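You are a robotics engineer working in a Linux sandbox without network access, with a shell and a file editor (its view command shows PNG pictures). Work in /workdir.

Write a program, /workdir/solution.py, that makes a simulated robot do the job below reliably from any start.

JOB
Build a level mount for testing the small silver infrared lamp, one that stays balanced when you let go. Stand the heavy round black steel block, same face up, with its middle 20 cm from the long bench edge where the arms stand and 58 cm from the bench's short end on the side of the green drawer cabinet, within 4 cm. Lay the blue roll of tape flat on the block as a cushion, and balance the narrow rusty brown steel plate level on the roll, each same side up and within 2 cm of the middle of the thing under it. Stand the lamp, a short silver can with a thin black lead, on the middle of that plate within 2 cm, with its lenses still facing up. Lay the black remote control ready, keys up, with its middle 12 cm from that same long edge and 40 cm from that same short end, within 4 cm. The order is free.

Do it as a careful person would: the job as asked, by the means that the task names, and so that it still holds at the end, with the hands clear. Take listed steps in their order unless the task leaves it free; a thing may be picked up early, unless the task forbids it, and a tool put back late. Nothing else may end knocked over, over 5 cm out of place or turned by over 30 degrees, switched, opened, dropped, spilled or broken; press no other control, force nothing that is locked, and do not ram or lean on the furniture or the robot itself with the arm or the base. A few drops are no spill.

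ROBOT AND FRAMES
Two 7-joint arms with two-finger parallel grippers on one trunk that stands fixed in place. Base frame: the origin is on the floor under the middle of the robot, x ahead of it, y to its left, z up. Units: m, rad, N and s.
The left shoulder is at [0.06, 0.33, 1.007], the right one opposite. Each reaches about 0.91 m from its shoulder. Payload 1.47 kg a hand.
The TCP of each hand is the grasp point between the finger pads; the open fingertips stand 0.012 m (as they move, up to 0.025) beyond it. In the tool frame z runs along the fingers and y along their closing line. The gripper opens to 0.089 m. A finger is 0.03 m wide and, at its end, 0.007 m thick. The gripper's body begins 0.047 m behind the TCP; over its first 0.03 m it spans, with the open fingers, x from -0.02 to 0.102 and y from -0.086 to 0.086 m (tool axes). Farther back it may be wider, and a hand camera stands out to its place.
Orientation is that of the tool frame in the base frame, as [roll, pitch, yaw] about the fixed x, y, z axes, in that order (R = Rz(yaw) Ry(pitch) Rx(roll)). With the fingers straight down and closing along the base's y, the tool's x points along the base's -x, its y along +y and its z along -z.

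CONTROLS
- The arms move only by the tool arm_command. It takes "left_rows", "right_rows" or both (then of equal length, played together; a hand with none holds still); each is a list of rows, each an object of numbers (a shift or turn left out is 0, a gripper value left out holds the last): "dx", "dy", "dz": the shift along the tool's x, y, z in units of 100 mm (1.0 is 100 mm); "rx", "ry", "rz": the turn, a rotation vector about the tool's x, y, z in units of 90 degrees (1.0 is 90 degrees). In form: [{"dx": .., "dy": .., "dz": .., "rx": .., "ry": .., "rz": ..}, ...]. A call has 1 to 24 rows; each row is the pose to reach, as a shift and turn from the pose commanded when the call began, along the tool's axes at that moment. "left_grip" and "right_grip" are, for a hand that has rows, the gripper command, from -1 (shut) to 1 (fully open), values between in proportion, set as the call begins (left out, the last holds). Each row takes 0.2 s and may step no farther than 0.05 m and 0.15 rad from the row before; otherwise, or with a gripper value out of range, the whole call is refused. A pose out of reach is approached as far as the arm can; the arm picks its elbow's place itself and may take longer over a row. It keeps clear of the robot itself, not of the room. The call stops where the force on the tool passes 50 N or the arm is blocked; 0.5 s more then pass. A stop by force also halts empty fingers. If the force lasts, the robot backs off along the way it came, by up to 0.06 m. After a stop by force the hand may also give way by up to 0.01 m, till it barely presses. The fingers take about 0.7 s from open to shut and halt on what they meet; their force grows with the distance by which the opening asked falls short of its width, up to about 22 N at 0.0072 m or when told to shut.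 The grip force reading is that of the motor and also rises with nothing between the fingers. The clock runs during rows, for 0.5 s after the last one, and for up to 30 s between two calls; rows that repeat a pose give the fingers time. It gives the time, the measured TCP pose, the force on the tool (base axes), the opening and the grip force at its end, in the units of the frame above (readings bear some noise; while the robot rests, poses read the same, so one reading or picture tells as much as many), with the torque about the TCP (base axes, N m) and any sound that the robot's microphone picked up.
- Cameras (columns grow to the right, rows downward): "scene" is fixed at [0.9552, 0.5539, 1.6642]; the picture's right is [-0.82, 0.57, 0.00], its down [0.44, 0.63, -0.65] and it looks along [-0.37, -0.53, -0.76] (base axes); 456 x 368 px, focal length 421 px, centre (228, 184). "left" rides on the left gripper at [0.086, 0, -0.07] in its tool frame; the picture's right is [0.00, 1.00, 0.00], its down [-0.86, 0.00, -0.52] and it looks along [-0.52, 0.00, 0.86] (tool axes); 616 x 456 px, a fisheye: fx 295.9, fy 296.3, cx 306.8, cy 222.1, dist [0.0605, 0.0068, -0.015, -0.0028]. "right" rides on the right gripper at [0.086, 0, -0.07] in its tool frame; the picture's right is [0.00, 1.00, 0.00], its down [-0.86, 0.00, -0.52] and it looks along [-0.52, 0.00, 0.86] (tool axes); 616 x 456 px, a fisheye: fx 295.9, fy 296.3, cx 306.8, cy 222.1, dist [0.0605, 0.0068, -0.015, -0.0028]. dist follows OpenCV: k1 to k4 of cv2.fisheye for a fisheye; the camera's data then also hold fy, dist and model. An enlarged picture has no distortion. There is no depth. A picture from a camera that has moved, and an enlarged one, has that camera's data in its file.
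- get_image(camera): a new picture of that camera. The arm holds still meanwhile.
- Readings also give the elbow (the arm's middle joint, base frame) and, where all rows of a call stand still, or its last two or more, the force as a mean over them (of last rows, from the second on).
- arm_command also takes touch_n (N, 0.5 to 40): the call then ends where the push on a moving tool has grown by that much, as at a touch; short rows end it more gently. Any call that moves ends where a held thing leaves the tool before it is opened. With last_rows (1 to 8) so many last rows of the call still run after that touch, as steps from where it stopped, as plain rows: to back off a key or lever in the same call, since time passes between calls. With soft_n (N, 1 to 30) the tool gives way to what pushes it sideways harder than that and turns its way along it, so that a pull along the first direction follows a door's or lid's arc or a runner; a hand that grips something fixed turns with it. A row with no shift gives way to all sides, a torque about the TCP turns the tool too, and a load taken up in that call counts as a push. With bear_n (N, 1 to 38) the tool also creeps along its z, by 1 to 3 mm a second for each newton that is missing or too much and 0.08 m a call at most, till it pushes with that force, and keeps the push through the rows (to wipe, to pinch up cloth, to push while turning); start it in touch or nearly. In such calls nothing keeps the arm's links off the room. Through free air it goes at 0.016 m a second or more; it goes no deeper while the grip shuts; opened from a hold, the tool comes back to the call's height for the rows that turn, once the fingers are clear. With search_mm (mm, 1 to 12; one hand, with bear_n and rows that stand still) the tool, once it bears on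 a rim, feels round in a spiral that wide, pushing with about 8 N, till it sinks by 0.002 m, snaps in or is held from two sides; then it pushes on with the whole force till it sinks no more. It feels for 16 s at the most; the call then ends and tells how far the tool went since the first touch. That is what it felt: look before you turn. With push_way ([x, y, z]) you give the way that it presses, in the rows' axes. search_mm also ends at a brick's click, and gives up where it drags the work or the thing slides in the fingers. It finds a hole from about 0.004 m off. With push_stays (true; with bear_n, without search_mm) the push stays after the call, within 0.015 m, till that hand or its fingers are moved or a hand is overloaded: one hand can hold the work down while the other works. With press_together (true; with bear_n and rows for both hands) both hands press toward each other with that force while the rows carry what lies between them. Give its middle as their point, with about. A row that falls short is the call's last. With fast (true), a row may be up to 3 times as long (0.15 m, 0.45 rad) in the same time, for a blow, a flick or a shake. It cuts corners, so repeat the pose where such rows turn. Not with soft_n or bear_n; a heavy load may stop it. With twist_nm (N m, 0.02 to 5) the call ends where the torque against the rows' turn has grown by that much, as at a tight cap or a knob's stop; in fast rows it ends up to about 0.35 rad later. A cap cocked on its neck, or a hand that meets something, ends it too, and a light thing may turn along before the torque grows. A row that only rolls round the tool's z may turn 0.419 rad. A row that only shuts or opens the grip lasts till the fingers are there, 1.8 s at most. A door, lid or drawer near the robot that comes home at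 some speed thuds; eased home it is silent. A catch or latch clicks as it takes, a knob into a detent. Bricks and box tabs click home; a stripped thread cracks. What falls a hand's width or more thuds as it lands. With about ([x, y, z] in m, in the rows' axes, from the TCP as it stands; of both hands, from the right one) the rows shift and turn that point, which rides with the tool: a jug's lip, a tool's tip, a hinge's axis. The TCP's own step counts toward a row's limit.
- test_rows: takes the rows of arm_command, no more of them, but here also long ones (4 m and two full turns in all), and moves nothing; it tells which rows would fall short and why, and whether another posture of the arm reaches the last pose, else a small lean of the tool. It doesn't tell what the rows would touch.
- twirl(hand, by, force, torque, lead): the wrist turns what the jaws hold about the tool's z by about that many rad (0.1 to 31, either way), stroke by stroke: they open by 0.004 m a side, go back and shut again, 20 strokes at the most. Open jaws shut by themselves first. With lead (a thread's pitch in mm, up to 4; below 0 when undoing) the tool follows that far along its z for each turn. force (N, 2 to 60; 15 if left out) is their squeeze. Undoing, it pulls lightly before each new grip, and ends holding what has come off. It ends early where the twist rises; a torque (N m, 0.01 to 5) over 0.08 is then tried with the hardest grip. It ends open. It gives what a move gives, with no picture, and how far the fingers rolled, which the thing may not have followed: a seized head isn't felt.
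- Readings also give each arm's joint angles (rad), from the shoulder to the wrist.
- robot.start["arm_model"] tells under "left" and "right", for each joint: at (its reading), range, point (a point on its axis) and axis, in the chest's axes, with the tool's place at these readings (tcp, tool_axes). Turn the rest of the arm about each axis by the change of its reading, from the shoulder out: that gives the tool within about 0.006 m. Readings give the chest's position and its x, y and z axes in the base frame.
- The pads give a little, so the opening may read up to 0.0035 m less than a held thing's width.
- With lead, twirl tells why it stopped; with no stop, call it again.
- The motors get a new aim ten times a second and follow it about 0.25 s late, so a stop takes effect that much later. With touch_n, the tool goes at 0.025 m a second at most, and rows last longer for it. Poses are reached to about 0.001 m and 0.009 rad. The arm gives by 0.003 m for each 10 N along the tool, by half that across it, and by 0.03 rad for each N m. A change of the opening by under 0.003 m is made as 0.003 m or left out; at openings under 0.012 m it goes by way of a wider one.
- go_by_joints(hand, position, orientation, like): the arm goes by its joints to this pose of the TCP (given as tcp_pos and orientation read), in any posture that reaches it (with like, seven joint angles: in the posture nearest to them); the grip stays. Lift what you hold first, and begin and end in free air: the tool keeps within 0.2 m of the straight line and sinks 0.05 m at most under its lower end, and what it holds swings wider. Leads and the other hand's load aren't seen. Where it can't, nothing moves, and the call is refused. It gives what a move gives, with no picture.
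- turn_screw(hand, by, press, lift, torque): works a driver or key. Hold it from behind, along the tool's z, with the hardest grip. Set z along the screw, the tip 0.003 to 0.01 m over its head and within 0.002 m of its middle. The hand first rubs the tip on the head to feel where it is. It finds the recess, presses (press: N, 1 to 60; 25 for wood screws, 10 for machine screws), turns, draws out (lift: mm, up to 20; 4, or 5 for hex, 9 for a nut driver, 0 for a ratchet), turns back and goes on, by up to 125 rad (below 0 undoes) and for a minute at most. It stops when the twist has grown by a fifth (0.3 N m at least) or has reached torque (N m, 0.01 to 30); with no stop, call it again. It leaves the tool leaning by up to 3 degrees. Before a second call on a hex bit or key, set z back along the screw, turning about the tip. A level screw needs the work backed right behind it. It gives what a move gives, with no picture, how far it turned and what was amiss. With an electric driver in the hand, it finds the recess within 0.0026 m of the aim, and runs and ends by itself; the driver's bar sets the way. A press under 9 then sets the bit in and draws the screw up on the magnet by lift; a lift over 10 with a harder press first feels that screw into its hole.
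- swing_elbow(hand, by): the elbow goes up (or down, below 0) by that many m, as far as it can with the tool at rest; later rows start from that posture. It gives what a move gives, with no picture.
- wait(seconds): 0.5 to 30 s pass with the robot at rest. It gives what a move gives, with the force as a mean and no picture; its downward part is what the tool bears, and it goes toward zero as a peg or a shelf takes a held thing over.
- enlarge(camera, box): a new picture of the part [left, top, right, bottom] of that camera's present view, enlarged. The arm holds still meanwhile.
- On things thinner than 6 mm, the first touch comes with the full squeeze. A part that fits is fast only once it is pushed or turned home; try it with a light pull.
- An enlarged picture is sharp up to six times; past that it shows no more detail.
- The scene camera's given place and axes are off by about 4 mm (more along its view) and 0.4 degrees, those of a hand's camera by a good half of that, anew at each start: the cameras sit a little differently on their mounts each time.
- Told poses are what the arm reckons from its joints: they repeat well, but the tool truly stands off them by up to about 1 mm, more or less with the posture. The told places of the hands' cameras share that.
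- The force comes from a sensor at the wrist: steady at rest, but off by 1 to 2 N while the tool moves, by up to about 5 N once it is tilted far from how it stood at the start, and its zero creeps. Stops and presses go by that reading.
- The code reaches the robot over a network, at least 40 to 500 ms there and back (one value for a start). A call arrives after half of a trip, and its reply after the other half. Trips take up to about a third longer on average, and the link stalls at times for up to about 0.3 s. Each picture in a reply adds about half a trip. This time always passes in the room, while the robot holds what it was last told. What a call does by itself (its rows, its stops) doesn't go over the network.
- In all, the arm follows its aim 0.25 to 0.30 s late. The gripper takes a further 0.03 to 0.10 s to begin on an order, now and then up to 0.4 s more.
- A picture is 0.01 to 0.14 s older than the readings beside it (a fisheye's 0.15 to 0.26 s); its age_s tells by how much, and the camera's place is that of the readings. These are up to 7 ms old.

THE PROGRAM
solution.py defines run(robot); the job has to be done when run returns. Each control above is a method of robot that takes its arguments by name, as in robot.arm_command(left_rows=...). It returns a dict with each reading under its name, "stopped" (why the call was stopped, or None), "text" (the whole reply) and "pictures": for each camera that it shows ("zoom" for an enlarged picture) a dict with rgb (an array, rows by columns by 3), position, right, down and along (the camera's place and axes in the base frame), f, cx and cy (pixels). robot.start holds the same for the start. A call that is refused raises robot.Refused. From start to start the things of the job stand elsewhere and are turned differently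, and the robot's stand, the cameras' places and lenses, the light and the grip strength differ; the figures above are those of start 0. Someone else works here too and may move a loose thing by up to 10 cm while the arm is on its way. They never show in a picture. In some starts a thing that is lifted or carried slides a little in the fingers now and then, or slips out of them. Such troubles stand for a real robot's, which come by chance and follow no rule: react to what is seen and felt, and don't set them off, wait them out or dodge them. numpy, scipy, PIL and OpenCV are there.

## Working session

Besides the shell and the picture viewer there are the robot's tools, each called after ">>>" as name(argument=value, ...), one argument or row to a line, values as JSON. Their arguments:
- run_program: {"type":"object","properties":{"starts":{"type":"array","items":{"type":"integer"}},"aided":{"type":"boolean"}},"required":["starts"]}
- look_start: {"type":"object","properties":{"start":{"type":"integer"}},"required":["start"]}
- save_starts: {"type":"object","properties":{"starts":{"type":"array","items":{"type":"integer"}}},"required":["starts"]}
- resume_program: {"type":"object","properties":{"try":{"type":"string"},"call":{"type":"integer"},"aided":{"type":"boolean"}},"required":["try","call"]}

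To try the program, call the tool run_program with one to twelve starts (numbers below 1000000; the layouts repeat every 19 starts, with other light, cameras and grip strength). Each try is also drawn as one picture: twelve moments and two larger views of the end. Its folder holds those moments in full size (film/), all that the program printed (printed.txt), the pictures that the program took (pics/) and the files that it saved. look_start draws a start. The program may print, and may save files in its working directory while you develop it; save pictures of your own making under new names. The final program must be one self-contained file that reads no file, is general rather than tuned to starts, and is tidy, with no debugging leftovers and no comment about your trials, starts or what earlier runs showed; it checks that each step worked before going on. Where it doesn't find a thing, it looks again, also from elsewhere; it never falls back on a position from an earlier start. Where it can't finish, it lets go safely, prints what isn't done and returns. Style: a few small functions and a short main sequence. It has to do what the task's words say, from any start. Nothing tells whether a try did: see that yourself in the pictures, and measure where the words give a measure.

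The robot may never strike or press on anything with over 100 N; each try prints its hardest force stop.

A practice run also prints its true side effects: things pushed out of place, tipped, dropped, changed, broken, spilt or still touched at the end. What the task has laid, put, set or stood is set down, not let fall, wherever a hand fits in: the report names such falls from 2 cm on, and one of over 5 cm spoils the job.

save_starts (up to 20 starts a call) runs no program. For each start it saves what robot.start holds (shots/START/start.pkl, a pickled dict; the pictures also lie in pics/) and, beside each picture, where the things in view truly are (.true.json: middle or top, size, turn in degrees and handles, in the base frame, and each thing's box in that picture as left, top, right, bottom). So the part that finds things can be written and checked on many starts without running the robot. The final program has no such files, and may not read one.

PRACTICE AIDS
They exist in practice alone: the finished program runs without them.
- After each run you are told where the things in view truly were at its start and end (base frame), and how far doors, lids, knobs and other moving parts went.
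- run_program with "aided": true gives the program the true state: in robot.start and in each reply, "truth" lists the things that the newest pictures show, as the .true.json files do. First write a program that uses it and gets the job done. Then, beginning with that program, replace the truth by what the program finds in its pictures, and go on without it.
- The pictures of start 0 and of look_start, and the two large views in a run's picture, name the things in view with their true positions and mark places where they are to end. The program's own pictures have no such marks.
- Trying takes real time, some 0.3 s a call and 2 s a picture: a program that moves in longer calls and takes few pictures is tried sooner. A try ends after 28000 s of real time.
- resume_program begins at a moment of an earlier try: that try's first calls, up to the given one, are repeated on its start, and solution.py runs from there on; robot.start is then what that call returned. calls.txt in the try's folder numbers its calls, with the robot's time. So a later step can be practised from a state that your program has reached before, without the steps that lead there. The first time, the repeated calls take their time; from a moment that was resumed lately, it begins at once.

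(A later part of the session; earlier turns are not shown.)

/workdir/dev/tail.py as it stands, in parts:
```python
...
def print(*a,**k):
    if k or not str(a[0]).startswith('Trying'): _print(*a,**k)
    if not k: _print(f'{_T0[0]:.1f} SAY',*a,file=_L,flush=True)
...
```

>>> run_program(
  starts=[200,201,202,203,204,205,206,207,208,209],
)

```text
start 200: the program ran to its end; ended at 285 s after 165 calls; force stops 0; side effects: none; picture: runs/046_start200/film.png
truly, at the start (base frame, m): round steel block middle [0.778, 0.058, 0.877], turned -88.0 degrees; test area top [0.56, -0.03, 0.86], turned -90.0 degrees; insulating tape middle [0.733, -0.104, 0.873], turned -49.0 degrees; rusty steel plate middle [0.52, -0.03, 0.863], turned -90.0 degrees; infrared lamp middle [0.668, 0.327, 0.895], turned -90.0 degrees; remote control middle [0.747, 0.262, 0.866], turned -90.0 degrees; pink power jack middle [0.436, 0.301, 0.866], turned -169.0 degrees; camera stand middle [0.498, 0.294, 0.893], turned to -0.0 degrees (shut 0.0, open 70.0); camera B2 video jack middle [0.437, 0.315, 0.867], turned 180.0 degrees; black power lead middle [0.464, 0.306, 0.869]; extension jack middle [0.486, 0.193, 0.866], turned 173.0 degrees; black video lead middle [0.464, 0.312, 0.868]; wing nut middle [0.525, 0.289, 0.873], turned to -0.0 degrees (shut 0.0, open 90.0); extension plug middle [0.531, 0.165, 0.865], turned -14.0 degrees; bullet camera middle [0.539, 0.335, 0.892], turned -104.0 degrees; black extension lead middle [0.547, 0.238, 0.863]
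truly, at the end (base frame, m): round steel block middle [0.628, 0.077, 0.877], turned -88.0 degrees; test area top [0.56, -0.03, 0.86], turned -90.0 degrees; insulating tape middle [0.63, 0.078, 0.903], turned -19.0 degrees; rusty steel plate middle [0.632, 0.075, 0.916], turned -32.0 degrees; infrared lamp middle [0.627, 0.076, 0.953], turned -90.0 degrees; remote control middle [0.548, -0.103, 0.866], turned -120.0 degrees; camera stand middle [0.517, 0.419, 0.891], turned to 4.6 degrees (shut 0.0, open 70.0); wing nut middle [0.546, 0.411, 0.91], turned to 0.0 degrees (shut 0.0, open 90.0); camera B1 video jack middle [0.49, 0.516, 0.867], turned 67.0 degrees; red power jack middle [0.497, 0.528, 0.867], turned 142.0 degrees; marker pen middle [0.478, -0.36, 0.869], turned -87.0 degrees; black video lead middle [0.524, 0.474, 0.872]; big hank's outer power plug middle [0.52, 0.577, 0.887], turned 91.0 degrees; camera B2 video jack middle [0.437, 0.315, 0.867], turned 180.0 degrees; black power lead middle [0.528, 0.478, 0.873]; white terminal plug middle [0.516, 0.594, 0.889], turned 123.0 degrees
truly, parts that move: camera stand turns from 0 (shut) to 70 (open) degrees: -0 at the start, -0 to 4.6 on the way, 4.6 at the end; wing nut turns from 0 (shut) to 90 (open) degrees: -0 at the start, -0 to -0 on the way, 0 at the end; recorder switch turns from -12 (shut) to 12 (open) degrees: -12 at the start, -12 to -12 on the way, -12 at the end; erase button slides from 0 (shut) to 2 (open) mm: -0 at the start, -0 to -0 on the way, -0 at the end; snapshot button slides from 0 (shut) to 2 (open) mm: -0 at the start, -0 to -0 on the way, -0 at the end; record button slides from 0 (shut) to 2 (open) mm: -0 at the start, -0 to -0 on the way, -0 at the end; wing nut turns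 from 0 (shut) to 90 (open) degrees: -0 at the start, -0 to -0 on the way, -0 at the end; wing nut turns from 0 (shut) to 90 (open) degrees: 0 at the start, 0 to 0 on the way, 0 at the end
Everything is in place.

start 201: the program ran to its end; ended at 334 s after 182 calls; force stops 0; side effects: none; picture: runs/046_start201/film.png
truly, at the start (base frame, m): round steel block middle [0.83, -0.165, 0.877], turned -24.0 degrees; test area top [0.56, -0.13, 0.86], turned -90.0 degrees; insulating tape middle [0.714, -0.144, 0.873], turned -114.0 degrees; rusty steel plate middle [0.474, -0.133, 0.863], turned -90.0 degrees; infrared lamp middle [0.668, 0.227, 0.895], turned -90.0 degrees; remote control middle [0.747, 0.162, 0.866], turned -90.0 degrees; camera stand middle [0.498, 0.194, 0.893], turned to -0.0 degrees (shut 0.0, open 70.0); pink power jack middle [0.436, 0.201, 0.866], turned -169.0 degrees; camera B2 video jack middle [0.437, 0.215, 0.867], turned 180.0 degrees; black power lead middle [0.464, 0.206, 0.869]; black video lead middle [0.464, 0.212, 0.868]; extension jack middle [0.486, 0.093, 0.866], turned 173.0 degrees; wing nut middle [0.525, 0.189, 0.873], turned to -0.0 degrees (shut 0.0, open 90.0); bullet camera middle [0.539, 0.235, 0.892], turned -104.0 degrees; extension plug middle [0.531, 0.065, 0.865], turned -14.0 degrees; black extension lead middle [0.547, 0.138, 0.863]
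truly, at the end (base frame, m): round steel block middle [0.61, -0.014, 0.877], turned -24.0 degrees; test area top [0.56, -0.13, 0.86], turned -90.0 degrees; insulating tape middle [0.611, -0.017, 0.903], turned -115.0 degrees; rusty steel plate middle [0.608, -0.015, 0.916], turned -131.0 degrees; infrared lamp middle [0.609, -0.015, 0.953], turned -90.0 degrees; remote control middle [0.548, -0.2, 0.866], turned -130.0 degrees; small hook middle [0.459, 0.576, 0.886], turned -90.0 degrees; thin black lead middle [0.478, 0.579, 0.889]; marker pen middle [0.478, -0.46, 0.869], turned -87.0 degrees; white terminal plug middle [0.516, 0.494, 0.889], turned 123.0 degrees; big hank's outer power plug middle [0.52, 0.477, 0.887], turned 91.0 degrees; big hank's power jack middle [0.501, 0.557, 0.887], turned -36.0 degrees; thin white lead middle [0.505, 0.544, 0.883]; camera B1 video jack middle [0.49, 0.416, 0.867], turned 67.0 degrees; red power jack middle [0.497, 0.428, 0.867], turned 142.0 degrees; big hank's outer white video plug middle [0.537, 0.494, 0.89], turned 75.0 degrees
truly, parts that move: camera stand turns from 0 (shut) to 70 (open) degrees: -0 at the start, -0 to 4.6 on the way, 4.6 at the end; wing nut turns from 0 (shut) to 90 (open) degrees: -0 at the start, -0 to -0 on the way, -0 at the end; recorder switch turns from -12 (shut) to 12 (open) degrees: -12 at the start, -12 to -12 on the way, -12 at the end; erase button slides from 0 (shut) to 2 (open) mm: -0 at the start, -0 to -0 on the way, -0 at the end; snapshot button slides from 0 (shut) to 2 (open) mm: -0 at the start, -0 to -0 on the way, -0 at the end; wing nut turns from 0 (shut) to 90 (open) degrees: -0 at the start, -0 to -0 on the way, -0 at the end; wing nut turns from 0 (shut) to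 90 (open) degrees: 0 at the start, 0 to 0 on the way, 0 at the end; lamp bracket turns from 0 (shut) to 80 (open) degrees: 0 at the start, -0.7 to 0 on the way, -0.6 at the end
Everything is in place.

start 202: the program ran to its end; ended at 300 s after 162 calls; force stops 0; side effects: none; picture: runs/046_start202/film.png
truly, at the start (base frame, m): round steel block middle [0.639, -0.096, 0.881], turned 8.0 degrees; test area top [0.51, -0.08, 0.86], turned -90.0 degrees; insulating tape middle [0.798, -0.165, 0.872], turned -104.0 degrees; rusty steel plate middle [0.522, -0.141, 0.863], turned -90.0 degrees; infrared lamp middle [0.618, 0.277, 0.895], turned -90.0 degrees; remote control middle [0.697, 0.212, 0.866], turned -90.0 degrees; extension jack middle [0.436, 0.143, 0.866], turned 173.0 degrees; camera stand middle [0.448, 0.244, 0.893], turned to -0.0 degrees (shut 0.0, open 70.0); extension plug middle [0.481, 0.115, 0.865], turned -14.0 degrees; pink power jack middle [0.386, 0.251, 0.866], turned -169.0 degrees; black power lead middle [0.414, 0.256, 0.869]; black video lead middle [0.414, 0.262, 0.868]; camera B2 video jack middle [0.387, 0.265, 0.867], turned 180.0 degrees; wing nut middle [0.475, 0.239, 0.873], turned to -0.0 degrees (shut 0.0, open 90.0); black extension lead middle [0.497, 0.188, 0.863]; bullet camera middle [0.489, 0.285, 0.892], turned -104.0 degrees
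truly, at the end (base frame, m): round steel block middle [0.577, 0.028, 0.877], turned 14.0 degrees; test area top [0.51, -0.08, 0.86], turned -90.0 degrees; insulating tape middle [0.578, 0.029, 0.903], turned -52.0 degrees; rusty steel plate middle [0.575, 0.03, 0.916], turned -122.0 degrees; infrared lamp middle [0.576, 0.034, 0.953], turned -90.0 degrees; remote control middle [0.497, -0.151, 0.866], turned -130.0 degrees; white terminal plug middle [0.466, 0.544, 0.889], turned 123.0 degrees; big hank's outer power plug middle [0.47, 0.527, 0.887], turned 91.0 degrees; camera B1 video jack middle [0.44, 0.466, 0.867], turned 67.0 degrees; red power jack middle [0.447, 0.478, 0.867], turned 142.0 degrees; marker pen middle [0.428, -0.41, 0.869], turned -87.0 degrees; camera stand middle [0.467, 0.369, 0.891], turned to 4.6 degrees (shut 0.0, open 70.0); wing nut middle [0.496, 0.362, 0.91], turned to 0.0 degrees (shut 0.0, open 90.0); big hank's outer white video plug middle [0.487, 0.544, 0.89], turned 75.0 degrees; thin white lead middle [0.506, 0.513, 0.892]; small hook middle [0.409, 0.626, 0.886], turned -90.0 degrees
truly, parts that move: camera stand turns from 0 (shut) to 70 (open) degrees: -0 at the start, -0 to 4.6 on the way, 4.6 at the end; wing nut turns from 0 (shut) to 90 (open) degrees: -0 at the start, -0 to -0 on the way, 0 at the end; recorder switch turns from -12 (shut) to 12 (open) degrees: -12 at the start, -12 to -12 on the way, -12 at the end; erase button slides from 0 (shut) to 2 (open) mm: -0 at the start, -0 to -0 on the way, -0 at the end; snapshot button slides from 0 (shut) to 2 (open) mm: -0 at the start, -0 to -0 on the way, -0 at the end; wing nut turns from 0 (shut) to 90 (open) degrees: -0 at the start, -0 to -0 on the way, -0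 at the end; wing nut turns from 0 (shut) to 90 (open) degrees: 0 at the start, 0 to 0 on the way, 0 at the end; lamp bracket turns from 0 (shut) to 80 (open) degrees: 0 at the start, 0 to 0.8 on the way, 0.8 at the end
Everything is in place.

start 203: the program ran to its end; ended at 266 s after 161 calls; force stops 0; side effects: none; picture: runs/046_start203/film.png
truly, at the start (base frame, m): round steel block middle [0.797, -0.02, 0.88], turned -66.0 degrees; test area top [0.51, -0.08, 0.86], turned -90.0 degrees; insulating tape middle [0.696, -0.102, 0.872], turned -105.0 degrees; rusty steel plate middle [0.488, -0.207, 0.863], turned -90.0 degrees; infrared lamp middle [0.618, 0.277, 0.895], turned -90.0 degrees; remote control middle [0.697, 0.212, 0.866], turned -90.0 degrees; camera stand middle [0.448, 0.244, 0.893], turned to -0.0 degrees (shut 0.0, open 70.0); extension jack middle [0.436, 0.143, 0.866], turned 173.0 degrees; extension plug middle [0.481, 0.115, 0.865], turned -14.0 degrees; pink power jack middle [0.386, 0.251, 0.866], turned -169.0 degrees; black power lead middle [0.414, 0.256, 0.869]; black video lead middle [0.414, 0.262, 0.868]; wing nut middle [0.475, 0.239, 0.873], turned to -0.0 degrees (shut 0.0, open 90.0); camera B2 video jack middle [0.387, 0.265, 0.867], turned 180.0 degrees; black extension lead middle [0.497, 0.188, 0.863]; bullet camera middle [0.489, 0.285, 0.892], turned -104.0 degrees
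truly, at the end (base frame, m): round steel block middle [0.575, 0.033, 0.877], turned -66.0 degrees; test area top [0.51, -0.08, 0.86], turned -90.0 degrees; insulating tape middle [0.576, 0.032, 0.903], turned -100.0 degrees; rusty steel plate middle [0.574, 0.03, 0.916], turned -121.0 degrees; infrared lamp middle [0.571, 0.03, 0.953], turned -90.0 degrees; remote control middle [0.498, -0.148, 0.866], turned -130.0 degrees; white terminal plug middle [0.466, 0.544, 0.889], turned 123.0 degrees; big hank's outer power plug middle [0.47, 0.527, 0.887], turned 91.0 degrees; marker pen middle [0.428, -0.41, 0.869], turned -87.0 degrees; camera B1 video jack middle [0.44, 0.466, 0.867], turned 67.0 degrees; red power jack middle [0.447, 0.478, 0.867], turned 142.0 degrees; camera stand middle [0.467, 0.369, 0.891], turned to 4.6 degrees (shut 0.0, open 70.0); wing nut middle [0.496, 0.362, 0.91], turned to 0.0 degrees (shut 0.0, open 90.0); big hank's outer white video plug middle [0.487, 0.544, 0.89], turned 75.0 degrees; thin white lead middle [0.506, 0.513, 0.892]; small hook middle [0.409, 0.626, 0.886], turned -90.0 degrees
truly, parts that move: camera stand turns from 0 (shut) to 70 (open) degrees: -0 at the start, -0 to 4.6 on the way, 4.6 at the end; wing nut turns from 0 (shut) to 90 (open) degrees: -0 at the start, -0 to -0 on the way, 0 at the end; recorder switch turns from -12 (shut) to 12 (open) degrees: -12 at the start, -12 to -12 on the way, -12 at the end; erase button slides from 0 (shut) to 2 (open) mm: -0 at the start, -0 to -0 on the way, -0 at the end; snapshot button slides from 0 (shut) to 2 (open) mm: -0 at the start, -0 to -0 on the way, -0 at the end; wing nut turns from 0 (shut) to 90 (open) degrees: -0 at the start, -0 to -0 on the way,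 -0 at the end; wing nut turns from 0 (shut) to 90 (open) degrees: 0 at the start, 0 to 0 on the way, 0 at the end; lamp bracket turns from 0 (shut) to 80 (open) degrees: 0 at the start, -0.6 to 0 on the way, -0.6 at the end
Trying again: the roll of tape slipped out of the fingers
Everything is in place.

start 204: the program ran to its end; ended at 323 s after 162 calls; force stops 0; side effects: none; picture: runs/046_start204/film.png
truly, at the start (base frame, m): round steel block middle [0.842, -0.134, 0.88], turned -64.0 degrees; test area top [0.56, -0.08, 0.86], turned -90.0 degrees; insulating tape middle [0.7, -0.088, 0.874], turned 161.0 degrees; rusty steel plate middle [0.478, -0.187, 0.863], turned -90.0 degrees; infrared lamp middle [0.668, 0.277, 0.895], turned -90.0 degrees; remote control middle [0.747, 0.212, 0.866], turned -90.0 degrees; extension jack middle [0.486, 0.143, 0.866], turned 173.0 degrees; camera stand middle [0.498, 0.244, 0.893], turned to -0.0 degrees (shut 0.0, open 70.0); extension plug middle [0.531, 0.115, 0.865], turned -14.0 degrees; pink power jack middle [0.436, 0.251, 0.866], turned -169.0 degrees; camera B2 video jack middle [0.437, 0.265, 0.867], turned 180.0 degrees; black power lead middle [0.464, 0.256, 0.869]; black video lead middle [0.464, 0.262, 0.868]; wing nut middle [0.525, 0.239, 0.873], turned to -0.0 degrees (shut 0.0, open 90.0); black extension lead middle [0.547, 0.188, 0.863]; bullet camera middle [0.539, 0.285, 0.892], turned -104.0 degrees
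truly, at the end (base frame, m): round steel block middle [0.624, 0.028, 0.877], turned -63.0 degrees; test area top [0.56, -0.08, 0.86], turned -90.0 degrees; insulating tape middle [0.626, 0.03, 0.903], turned 121.0 degrees; rusty steel plate middle [0.627, 0.026, 0.916], turned -32.0 degrees; infrared lamp middle [0.621, 0.027, 0.953], turned -90.0 degrees; remote control middle [0.549, -0.153, 0.866], turned -120.0 degrees; camera B1 video jack middle [0.49, 0.466, 0.867], turned 67.0 degrees; marker pen middle [0.478, -0.41, 0.869], turned -87.0 degrees; white terminal plug middle [0.516, 0.544, 0.889], turned 123.0 degrees; red power jack middle [0.497, 0.478, 0.867], turned 142.0 degrees; big hank's outer power plug middle [0.52, 0.527, 0.887], turned 91.0 degrees; small hook middle [0.459, 0.626, 0.886], turned -90.0 degrees; camera stand middle [0.517, 0.369, 0.891], turned to 4.6 degrees (shut 0.0, open 70.0); thin black lead middle [0.478, 0.629, 0.889]; big hank's outer white video plug middle [0.537, 0.544, 0.89], turned 75.0 degrees; wing nut middle [0.546, 0.361, 0.91], turned to 0.0 degrees (shut 0.0, open 90.0)
truly, parts that move: camera stand turns from 0 (shut) to 70 (open) degrees: -0 at the start, -0 to 4.6 on the way, 4.6 at the end; wing nut turns from 0 (shut) to 90 (open) degrees: -0 at the start, -0 to -0 on the way, 0 at the end; recorder switch turns from -12 (shut) to 12 (open) degrees: -12 at the start, -12 to -12 on the way, -12 at the end; erase button slides from 0 (shut) to 2 (open) mm: -0 at the start, -0 to -0 on the way, -0 at the end; snapshot button slides from 0 (shut) to 2 (open) mm: -0 at the start, -0 to -0 on the way, -0 at the end; record button slides from 0 (shut) to 2 (open) mm: -0 at the start, -0 to -0 on the way, -0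 at the end; wing nut turns from 0 (shut) to 90 (open) degrees: -0 at the start, -0 to -0 on the way, -0 at the end; wing nut turns from 0 (shut) to 90 (open) degrees: 0 at the start, 0 to 0 on the way, 0 at the end
Everything is in place.

start 205: the program ran to its end; ended at 290 s after 174 calls; force stops 0; side effects: none; picture: runs/046_start205/film.png
truly, at the start (base frame, m): round steel block middle [0.618, 0.526, 0.877], turned 103.0 degrees; test area top [0.453, 0.339, 0.86], turned -45.0 degrees; insulating tape middle [0.688, 0.474, 0.872], turned 23.0 degrees; rusty steel plate middle [0.387, 0.285, 0.863], turned -45.0 degrees; infrared lamp middle [0.276, 0.668, 0.895], turned -45.0 degrees; remote control middle [0.379, 0.678, 0.866], turned -45.0 degrees; black power lead middle [0.385, 0.598, 0.88]; small black plug middle [0.376, 0.583, 0.865], turned -117.0 degrees; extension plug middle [0.294, 0.457, 0.865], turned 31.0 degrees; plug-in adapter middle [0.439, 0.625, 0.879], turned -45.0 degrees; black extension lead middle [0.254, 0.52, 0.863]; blue down key middle [0.372, 0.671, 0.873], slid to -0.0 (shut 0.0, open 0.001); blue right key middle [0.386, 0.672, 0.873], slid to -0.0 (shut 0.0, open 0.001); blue enter key middle [0.379, 0.679, 0.873], slid to -0.0 (shut 0.0, open 0.001); extension jack middle [0.242, 0.445, 0.866], turned -142.0 degrees; blue left key middle [0.372, 0.686, 0.873], slid to -0.0 (shut 0.0, open 0.001)
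truly, at the end (base frame, m): round steel block middle [0.425, 0.463, 0.877], turned 102.0 degrees; test area top [0.453, 0.339, 0.86], turned -45.0 degrees; insulating tape middle [0.427, 0.462, 0.903], turned 23.0 degrees; rusty steel plate middle [0.429, 0.462, 0.916], turned 18.0 degrees; infrared lamp middle [0.425, 0.46, 0.953], turned -45.0 degrees; remote control middle [0.495, 0.28, 0.866], turned -90.0 degrees; lamp bracket middle [0.425, 0.46, 0.928], turned to -0.6 degrees (shut 0.0, open 80.0); black power lead middle [0.316, 0.536, 0.886]; extension plug middle [0.294, 0.457, 0.865], turned 31.0 degrees; camera stand middle [0.179, 0.525, 0.893], turned to -0.0 degrees (shut 0.0, open 70.0); extension jack middle [0.242, 0.445, 0.866], turned -141.0 degrees; black extension lead middle [0.254, 0.52, 0.863]; small black plug middle [0.376, 0.583, 0.865], turned -121.0 degrees; wing nut middle [0.201, 0.54, 0.873], turned to -0.0 degrees (shut 0.0, open 90.0); bullet camera middle [0.18, 0.583, 0.892], turned -59.0 degrees; plug-in adapter middle [0.439, 0.625, 0.879], turned -45.0 degrees
truly, parts that move: blue down key slides from 0 (shut) to 1 (open) mm: -0 at the start, -0 to -0 on the way, -0 at the end; blue right key slides from 0 (shut) to 1 (open) mm: -0 at the start, -0 to -0 on the way, -0 at the end; blue enter key slides from 0 (shut) to 1 (open) mm: -0 at the start, -0 to -0 on the way, -0 at the end; blue left key slides from 0 (shut) to 1 (open) mm: -0 at the start, -0 to -0 on the way, -0 at the end; camera stand turns from 0 (shut) to 70 (open) degrees: -0 at the start, -0 to -0 on the way, -0 at the end; wing nut turns from 0 (shut) to 90 (open) degrees: -0 at the start, -0 to -0 on the way, -0 at the end; erase button slides from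 0 (shut) to 2 (open) mm: -0 at the start, -0 to -0 on the way, -0 at the end; snapshot button slides from 0 (shut) to 2 (open) mm: -0 at the start, -0 to -0 on the way, -0 at the end
Everything is in place.

start 206: the program ran to its end; ended at 314 s after 163 calls; force stops 0; side effects: none; picture: runs/046_start206/film.png
truly, at the start (base frame, m): round steel block middle [0.619, -0.009, 0.88], turned 56.0 degrees; test area top [0.51, -0.08, 0.86], turned -90.0 degrees; insulating tape middle [0.741, -0.039, 0.873], turned -145.0 degrees; rusty steel plate middle [0.454, -0.096, 0.863], turned -90.0 degrees; infrared lamp middle [0.618, 0.277, 0.895], turned -90.0 degrees; remote control middle [0.697, 0.212, 0.866], turned -90.0 degrees; camera stand middle [0.448, 0.244, 0.893], turned to -0.0 degrees (shut 0.0, open 70.0); extension jack middle [0.436, 0.143, 0.866], turned 173.0 degrees; pink power jack middle [0.386, 0.251, 0.866], turned -169.0 degrees; black power lead middle [0.414, 0.256, 0.869]; camera B2 video jack middle [0.387, 0.265, 0.867], turned 180.0 degrees; black video lead middle [0.414, 0.262, 0.868]; wing nut middle [0.475, 0.239, 0.873], turned to -0.0 degrees (shut 0.0, open 90.0); extension plug middle [0.481, 0.115, 0.865], turned -14.0 degrees; bullet camera middle [0.489, 0.285, 0.892], turned -104.0 degrees; black extension lead middle [0.497, 0.188, 0.863]
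truly, at the end (base frame, m): round steel block middle [0.58, 0.031, 0.877], turned 58.0 degrees; test area top [0.51, -0.08, 0.86], turned -90.0 degrees; insulating tape middle [0.58, 0.032, 0.903], turned -141.0 degrees; rusty steel plate middle [0.585, 0.032, 0.916], turned -32.0 degrees; infrared lamp middle [0.584, 0.035, 0.953], turned -86.0 degrees; remote control middle [0.497, -0.147, 0.866], turned -130.0 degrees; marker pen middle [0.428, -0.41, 0.869], turned -87.0 degrees; white terminal plug middle [0.466, 0.544, 0.889], turned 123.0 degrees; big hank's outer power plug middle [0.47, 0.527, 0.887], turned 91.0 degrees; camera B1 video jack middle [0.44, 0.466, 0.867], turned 67.0 degrees; red power jack middle [0.447, 0.478, 0.867], turned 142.0 degrees; camera stand middle [0.467, 0.369, 0.891], turned to 4.6 degrees (shut 0.0, open 70.0); wing nut middle [0.496, 0.362, 0.91], turned to 0.0 degrees (shut 0.0, open 90.0); thin white lead middle [0.494, 0.521, 0.889]; big hank's outer white video plug middle [0.487, 0.544, 0.89], turned 75.0 degrees; thin white lead middle [0.506, 0.513, 0.892]
truly, parts that move: camera stand turns from 0 (shut) to 70 (open) degrees: -0 at the start, -0 to 4.6 on the way, 4.6 at the end; wing nut turns from 0 (shut) to 90 (open) degrees: -0 at the start, -0 to -0 on the way, 0 at the end; recorder switch turns from -12 (shut) to 12 (open) degrees: -12 at the start, -12 to -12 on the way, -12 at the end; erase button slides from 0 (shut) to 2 (open) mm: -0 at the start, -0 to -0 on the way, -0 at the end; snapshot button slides from 0 (shut) to 2 (open) mm: -0 at the start, -0 to -0 on the way, -0 at the end; wing nut turns from 0 (shut) to 90 (open) degrees: -0 at the start, -0 to -0 on the way, -0 at the end; wing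 nut turns from 0 (shut) to 90 (open) degrees: 0 at the start, 0 to 0 on the way, 0 at the end; lamp bracket turns from 0 (shut) to 80 (open) degrees: 0 at the start, 0 to 0.9 on the way, 0.9 at the end
Everything is in place.

start 207: the program ran to its end; ended at 353 s after 189 calls; force stops 0; side effects: none; picture: runs/046_start207/film.png
truly, at the start (base frame, m): round steel block middle [0.701, 0.027, 0.88], turned -111.0 degrees; test area top [0.56, -0.08, 0.86], turned -90.0 degrees; insulating tape middle [0.693, -0.086, 0.872], turned -73.0 degrees; rusty steel plate middle [0.486, -0.032, 0.863], turned -90.0 degrees; infrared lamp middle [0.668, 0.277, 0.895], turned -90.0 degrees; remote control middle [0.747, 0.212, 0.866], turned -90.0 degrees; camera stand middle [0.498, 0.244, 0.893], turned to -0.0 degrees (shut 0.0, open 70.0); pink power jack middle [0.436, 0.251, 0.866], turned -169.0 degrees; camera B2 video jack middle [0.437, 0.265, 0.867], turned 180.0 degrees; black power lead middle [0.464, 0.256, 0.869]; black video lead middle [0.464, 0.262, 0.868]; extension jack middle [0.486, 0.143, 0.866], turned 173.0 degrees; coupler's grey jack middle [0.563, -0.35, 0.867], turned 90.0 degrees; wing nut middle [0.525, 0.239, 0.873], turned to -0.0 degrees (shut 0.0, open 90.0); marker pen middle [0.478, -0.41, 0.869], turned -87.0 degrees; bullet camera middle [0.539, 0.285, 0.892], turned -104.0 degrees
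truly, at the end (base frame, m): round steel block middle [0.629, 0.031, 0.877], turned -111.0 degrees; test area top [0.56, -0.08, 0.86], turned -90.0 degrees; insulating tape middle [0.632, 0.026, 0.903], turned -105.0 degrees; rusty steel plate middle [0.635, 0.02, 0.916], turned -32.0 degrees; infrared lamp middle [0.632, 0.021, 0.953], turned -90.0 degrees; remote control middle [0.549, -0.15, 0.866], turned -120.0 degrees; marker pen middle [0.478, -0.41, 0.869], turned -87.0 degrees; camera B1 video jack middle [0.49, 0.466, 0.867], turned 67.0 degrees; white terminal plug middle [0.516, 0.544, 0.889], turned 123.0 degrees; red power jack middle [0.497, 0.478, 0.867], turned 142.0 degrees; big hank's outer power plug middle [0.52, 0.527, 0.887], turned 91.0 degrees; small hook middle [0.459, 0.626, 0.886], turned -90.0 degrees; camera stand middle [0.517, 0.369, 0.891], turned to 4.6 degrees (shut 0.0, open 70.0); big hank's outer white video plug middle [0.537, 0.544, 0.89], turned 75.0 degrees; thin white lead middle [0.505, 0.594, 0.883]; wing nut middle [0.546, 0.361, 0.91], turned to 0.0 degrees (shut 0.0, open 90.0)
truly, parts that move: camera stand turns from 0 (shut) to 70 (open) degrees: -0 at the start, -0 to 4.6 on the way, 4.6 at the end; wing nut turns from 0 (shut) to 90 (open) degrees: -0 at the start, -0 to -0 on the way, 0 at the end; recorder switch turns from -12 (shut) to 12 (open) degrees: -12 at the start, -12 to -12 on the way, -12 at the end; erase button slides from 0 (shut) to 2 (open) mm: -0 at the start, -0 to -0 on the way, -0 at the end; snapshot button slides from 0 (shut) to 2 (open) mm: -0 at the start, -0 to -0 on the way, -0 at the end; record button slides from 0 (shut) to 2 (open) mm: -0 at the start, -0 to -0 on the way,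 -0 at the end; wing nut turns from 0 (shut) to 90 (open) degrees: -0 at the start, -0 to -0 on the way, -0 at the end; wing nut turns from 0 (shut) to 90 (open) degrees: 0 at the start, 0 to 0 on the way, 0 at the end
Trying again: the steel plate is no longer where it was
Everything is in place.

start 208: the program ran to its end; ended at 375 s after 208 calls; force stops 0; side effects: none; picture: runs/046_start208/film.png
truly, at the start (base frame, m): round steel block middle [0.82, -0.063, 0.879], turned -46.0 degrees; test area top [0.56, -0.08, 0.86], turned -90.0 degrees; insulating tape middle [0.888, -0.126, 0.871], turned -88.0 degrees; rusty steel plate middle [0.563, -0.119, 0.863], turned -90.0 degrees; infrared lamp middle [0.668, 0.277, 0.895], turned -90.0 degrees; remote control middle [0.747, 0.212, 0.866], turned -90.0 degrees; camera stand middle [0.498, 0.244, 0.893], turned to -0.0 degrees (shut 0.0, open 70.0); extension jack middle [0.486, 0.143, 0.866], turned 173.0 degrees; pink power jack middle [0.436, 0.251, 0.866], turned -169.0 degrees; camera B2 video jack middle [0.437, 0.265, 0.867], turned 180.0 degrees; black power lead middle [0.464, 0.256, 0.869]; black video lead middle [0.464, 0.262, 0.868]; extension plug middle [0.531, 0.115, 0.865], turned -14.0 degrees; wing nut middle [0.525, 0.239, 0.873], turned to -0.0 degrees (shut 0.0, open 90.0); black extension lead middle [0.547, 0.188, 0.863]; bullet camera middle [0.539, 0.285, 0.892], turned -104.0 degrees
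truly, at the end (base frame, m): round steel block middle [0.628, 0.031, 0.877], turned -45.0 degrees; test area top [0.56, -0.08, 0.86], turned -90.0 degrees; insulating tape middle [0.629, 0.034, 0.903], turned -94.0 degrees; rusty steel plate middle [0.626, 0.035, 0.916], turned -132.0 degrees; infrared lamp middle [0.625, 0.038, 0.953], turned -90.0 degrees; remote control middle [0.547, -0.149, 0.866], turned -80.0 degrees; marker pen middle [0.478, -0.41, 0.869], turned -87.0 degrees; camera B1 video jack middle [0.49, 0.466, 0.867], turned 67.0 degrees; white terminal plug middle [0.516, 0.544, 0.889], turned 123.0 degrees; red power jack middle [0.497, 0.478, 0.867], turned 142.0 degrees; big hank's outer power plug middle [0.52, 0.527, 0.887], turned 91.0 degrees; small hook middle [0.459, 0.626, 0.886], turned -90.0 degrees; camera stand middle [0.517, 0.369, 0.891], turned to 4.6 degrees (shut 0.0, open 70.0); thin black lead middle [0.478, 0.629, 0.889]; big hank's outer white video plug middle [0.537, 0.544, 0.89], turned 75.0 degrees; thin white lead middle [0.505, 0.594, 0.883]
truly, parts that move: camera stand turns from 0 (shut) to 70 (open) degrees: -0 at the start, -0 to 4.6 on the way, 4.6 at the end; wing nut turns from 0 (shut) to 90 (open) degrees: -0 at the start, -0 to -0 on the way, 0 at the end; recorder switch turns from -12 (shut) to 12 (open) degrees: -12 at the start, -12 to -12 on the way, -12 at the end; erase button slides from 0 (shut) to 2 (open) mm: -0 at the start, -0 to -0 on the way, -0 at the end; snapshot button slides from 0 (shut) to 2 (open) mm: -0 at the start, -0 to -0 on the way, -0 at the end; record button slides from 0 (shut) to 2 (open) mm: -0 at the start, -0 to -0 on the way, -0 at the end; wing nut turns from 0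 (shut) to 90 (open) degrees: -0 at the start, -0 to -0 on the way, -0 at the end; wing nut turns from 0 (shut) to 90 (open) degrees: 0 at the start, 0 to 0 on the way, 0 at the end
Trying again: the roll of tape slipped out of the fingers
Trying again: the remote control slipped out of the fingers
Everything is in place.

start 209: the program ran to its end; ended at 299 s after 182 calls; force stops 0; side effects: none; picture: runs/046_start209/film.png
truly, at the start (base frame, m): round steel block middle [0.783, 0.065, 0.88], turned -10.0 degrees; test area top [0.56, 0.02, 0.86], turned -90.0 degrees; insulating tape middle [0.845, -0.031, 0.872], turned 15.0 degrees; rusty steel plate middle [0.509, -0.062, 0.863], turned -90.0 degrees; infrared lamp middle [0.668, 0.377, 0.895], turned -90.0 degrees; remote control middle [0.747, 0.312, 0.866], turned -90.0 degrees; camera stand middle [0.498, 0.344, 0.893], turned to -0.0 degrees (shut 0.0, open 70.0); extension jack middle [0.486, 0.243, 0.866], turned 173.0 degrees; extension plug middle [0.531, 0.215, 0.865], turned -14.0 degrees; wing nut middle [0.525, 0.339, 0.873], turned to -0.0 degrees (shut 0.0, open 90.0); black power lead middle [0.464, 0.356, 0.869]; pink power jack middle [0.436, 0.351, 0.866], turned -169.0 degrees; black video lead middle [0.464, 0.362, 0.868]; black extension lead middle [0.547, 0.288, 0.863]; camera B2 video jack middle [0.437, 0.365, 0.867], turned 180.0 degrees; bullet camera middle [0.539, 0.385, 0.892], turned -104.0 degrees
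truly, at the end (base frame, m): round steel block middle [0.625, 0.13, 0.877], turned -10.0 degrees; test area top [0.56, 0.02, 0.86], turned -90.0 degrees; insulating tape middle [0.624, 0.129, 0.903], turned 23.0 degrees; rusty steel plate middle [0.624, 0.125, 0.916], turned -21.0 degrees; infrared lamp middle [0.62, 0.126, 0.953], turned -90.0 degrees; remote control middle [0.546, -0.047, 0.866], turned -122.0 degrees; camera stand middle [0.517, 0.469, 0.891], turned to 4.6 degrees (shut 0.0, open 70.0); camera B2 video jack middle [0.437, 0.365, 0.867], turned 180.0 degrees; wing nut middle [0.547, 0.461, 0.91], turned to 0.0 degrees (shut 0.0, open 90.0); pink power jack middle [0.436, 0.351, 0.866], turned -169.0 degrees; camera stand middle [0.498, 0.344, 0.893], turned to -0.0 degrees (shut 0.0, open 70.0); black power lead middle [0.464, 0.356, 0.869]; camera B1 video jack middle [0.49, 0.566, 0.867], turned 67.0 degrees; bullet camera middle [0.539, 0.385, 0.892], turned -104.0 degrees; red power jack middle [0.497, 0.578, 0.867], turned 142.0 degrees; bullet camera middle [0.563, 0.504, 0.892], turned -113.0 degrees
truly, parts that move: camera stand turns from 0 (shut) to 70 (open) degrees: -0 at the start, -0 to 4.6 on the way, -0 at the end; wing nut turns from 0 (shut) to 90 (open) degrees: -0 at the start, -0 to -0 on the way, 0 at the end; camera stand turns from 0 (shut) to 70 (open) degrees: 4.6 at the start, 4.6 to 4.6 on the way, 4.6 at the end; camera stand turns from 0 (shut) to 70 (open) degrees: -0 at the start, -0 to -0 on the way, -0 at the end; recorder switch turns from -12 (shut) to 12 (open) degrees: -12 at the start, -12 to -12 on the way, -12 at the end; erase button slides from 0 (shut) to 2 (open) mm: -0 at the start, -0 to -0 on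 the way, -0 at the end; snapshot button slides from 0 (shut) to 2 (open) mm: -0 at the start, -0 to -0 on the way, -0 at the end; record button slides from 0 (shut) to 2 (open) mm: -0 at the start, -0 to -0 on the way, -0 at the end
Trying again: the remote control slipped out of the fingers
Everything is in place.
```

```bash
cd /workdir && md5sum solution.py && wc -l solution.py && python3 -c "import ast;ast.parse(open('solution.py').read());print('parses')" && grep -nE "open\(|pickle|truth|imwrite|imread|np\.save|np\.load|\.json|DEBUG|start [0-9]" solution.py; ls -d runs/046* ; ls runs/046_start208
```

```text
dc3db97c22927263ad7b47d80c883156  solution.py
1062 solution.py
parses
531:def wide_open(thing):
537:    hand = np.vstack(hand_parts(wide_open(thing)))
540:        sweep = np.arange(thing.width / 2, wide_open(thing) / 2 + 0.014, 0.004)
728:    arm.set_opening(wide_open(thing))
743:            arm.set_opening(wide_open(thing))
778:    arm.set_opening(wide_open(thing))
881:        taker.set_opening(wide_open(thing))
883:    giver.set_opening(wide_open(thing))
890:    helper.set_opening(wide_open(thing))
runs/046_start200
runs/046_start201
runs/046_start202
runs/046_start203
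runs/046_start204
runs/046_start205
runs/046_start206
runs/046_start207
runs/046_start208
runs/046_start209
calls.txt
film
film.png
pics
printed.txt
solution.py
```

```bash
cd /workdir && for d in runs/046_start*; do echo "== $d"; cat $d/printed.txt | tail -n 14; done
```

```text
== runs/046_start200
Everything is in place.
== runs/046_start201
Everything is in place.
== runs/046_start202
Everything is in place.
== runs/046_start203
Trying again: the roll of tape slipped out of the fingers
Everything is in place.
== runs/046_start204
Everything is in place.
== runs/046_start205
Everything is in place.
== runs/046_start206
Everything is in place.
== runs/046_start207
Trying again: the steel plate is no longer where it was
Everything is in place.
== runs/046_start208
Trying again: the roll of tape slipped out of the fingers
Trying again: the remote control slipped out of the fingers
Everything is in place.
== runs/046_start209
Trying again: the remote control slipped out of the fingers
Everything is in place.
```

View /workdir/runs/046_start208/film.png

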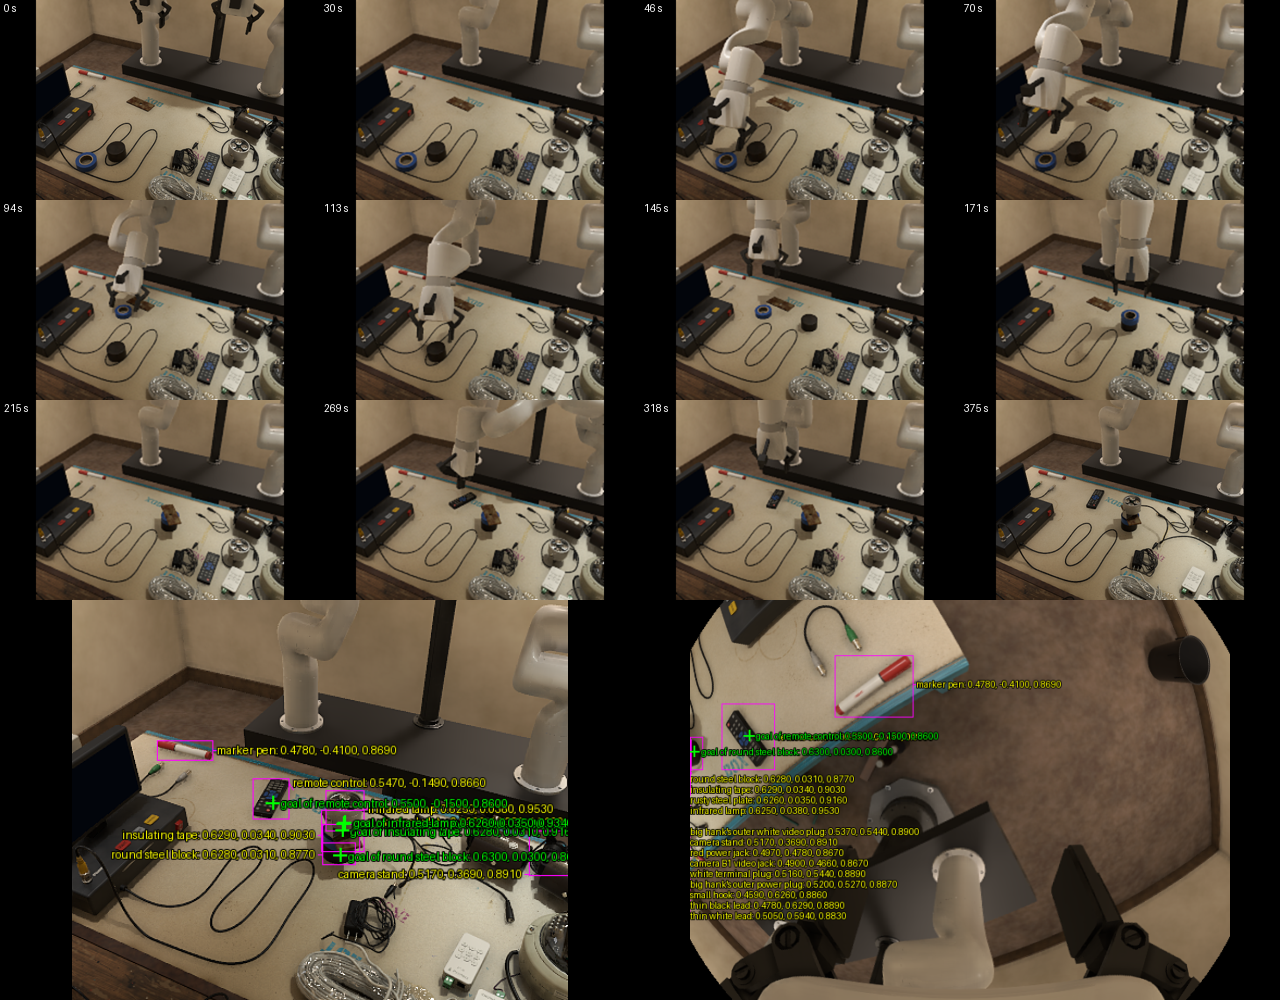

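View /workdir/runs/046_start203/film.png

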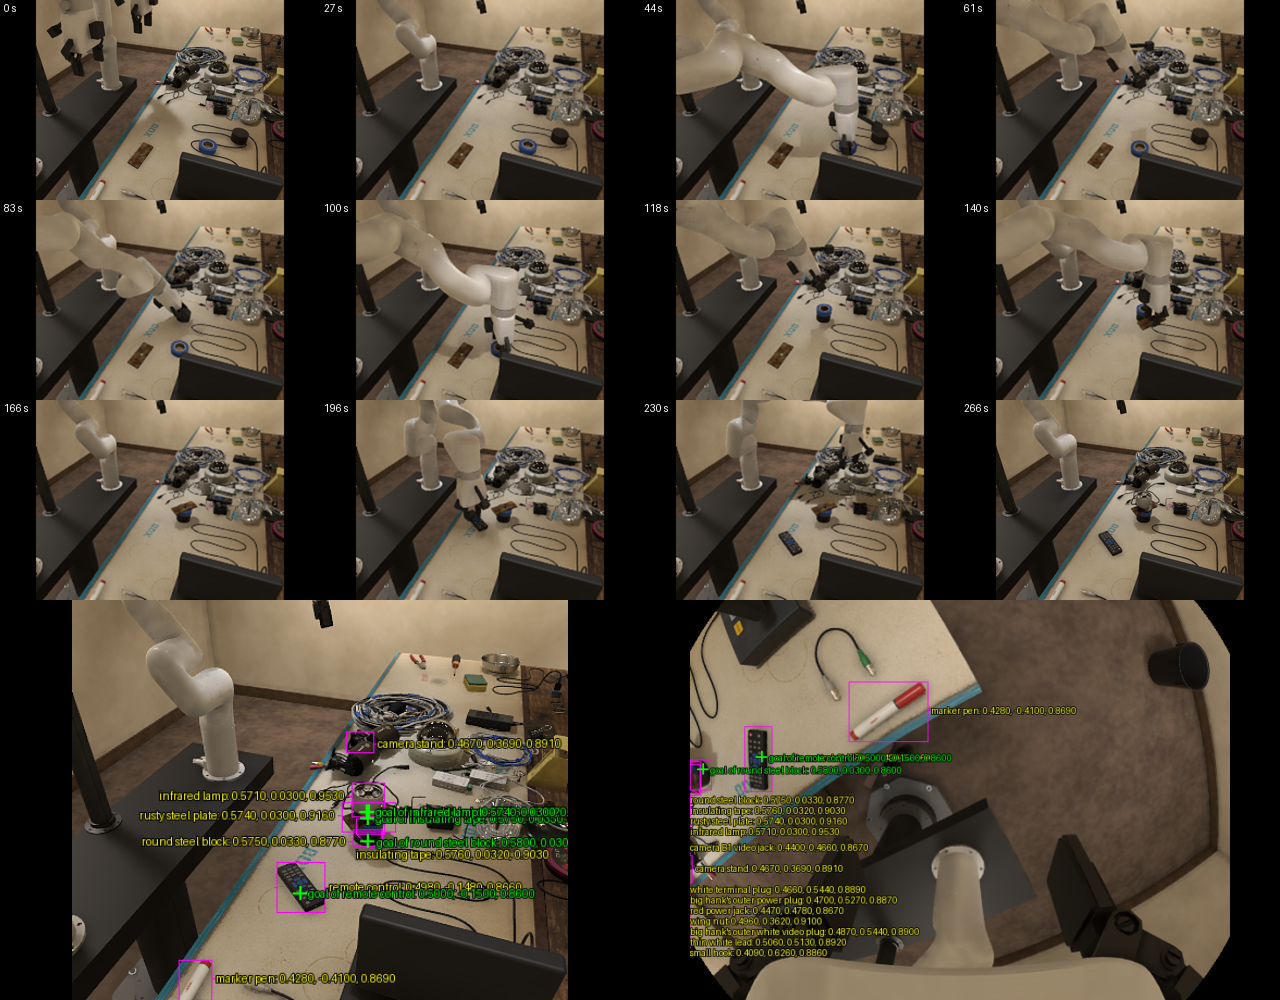

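View /workdir/runs/046_start209/film.png

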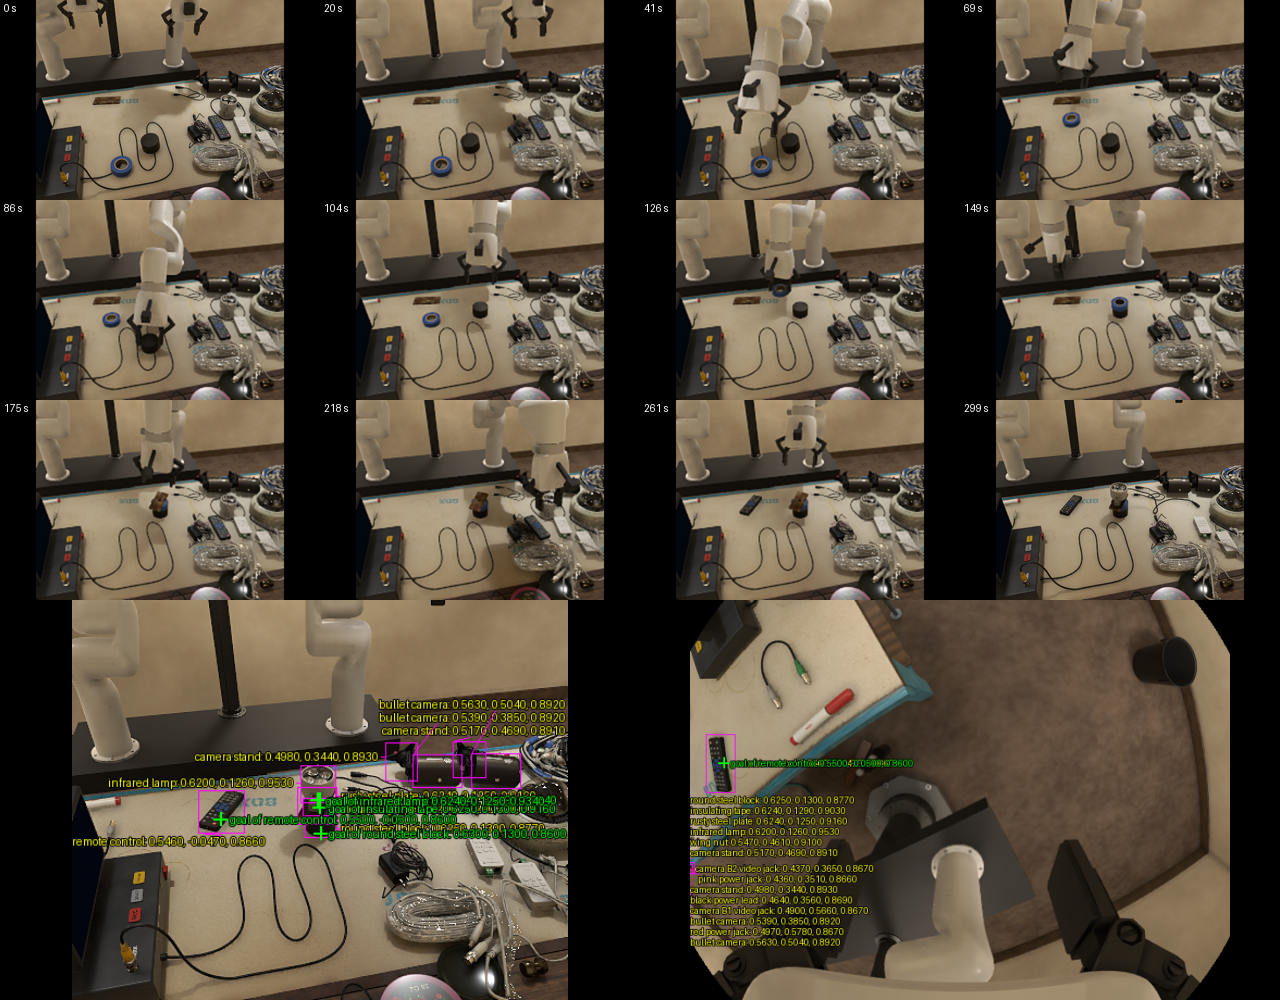

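```bash
cd /workdir && md5sum runs/046_start*/solution.py
```

```text
dc3db97c22927263ad7b47d80c883156  runs/046_start200/solution.py
dc3db97c22927263ad7b47d80c883156  runs/046_start201/solution.py
dc3db97c22927263ad7b47d80c883156  runs/046_start202/solution.py
dc3db97c22927263ad7b47d80c883156  runs/046_start203/solution.py
dc3db97c22927263ad7b47d80c883156  runs/046_start204/solution.py
dc3db97c22927263ad7b47d80c883156  runs/046_start205/solution.py
dc3db97c22927263ad7b47d80c883156  runs/046_start206/solution.py
dc3db97c22927263ad7b47d80c883156  runs/046_start207/solution.py
dc3db97c22927263ad7b47d80c883156  runs/046_start208/solution.py
dc3db97c22927263ad7b47d80c883156  runs/046_start209/solution.py
```

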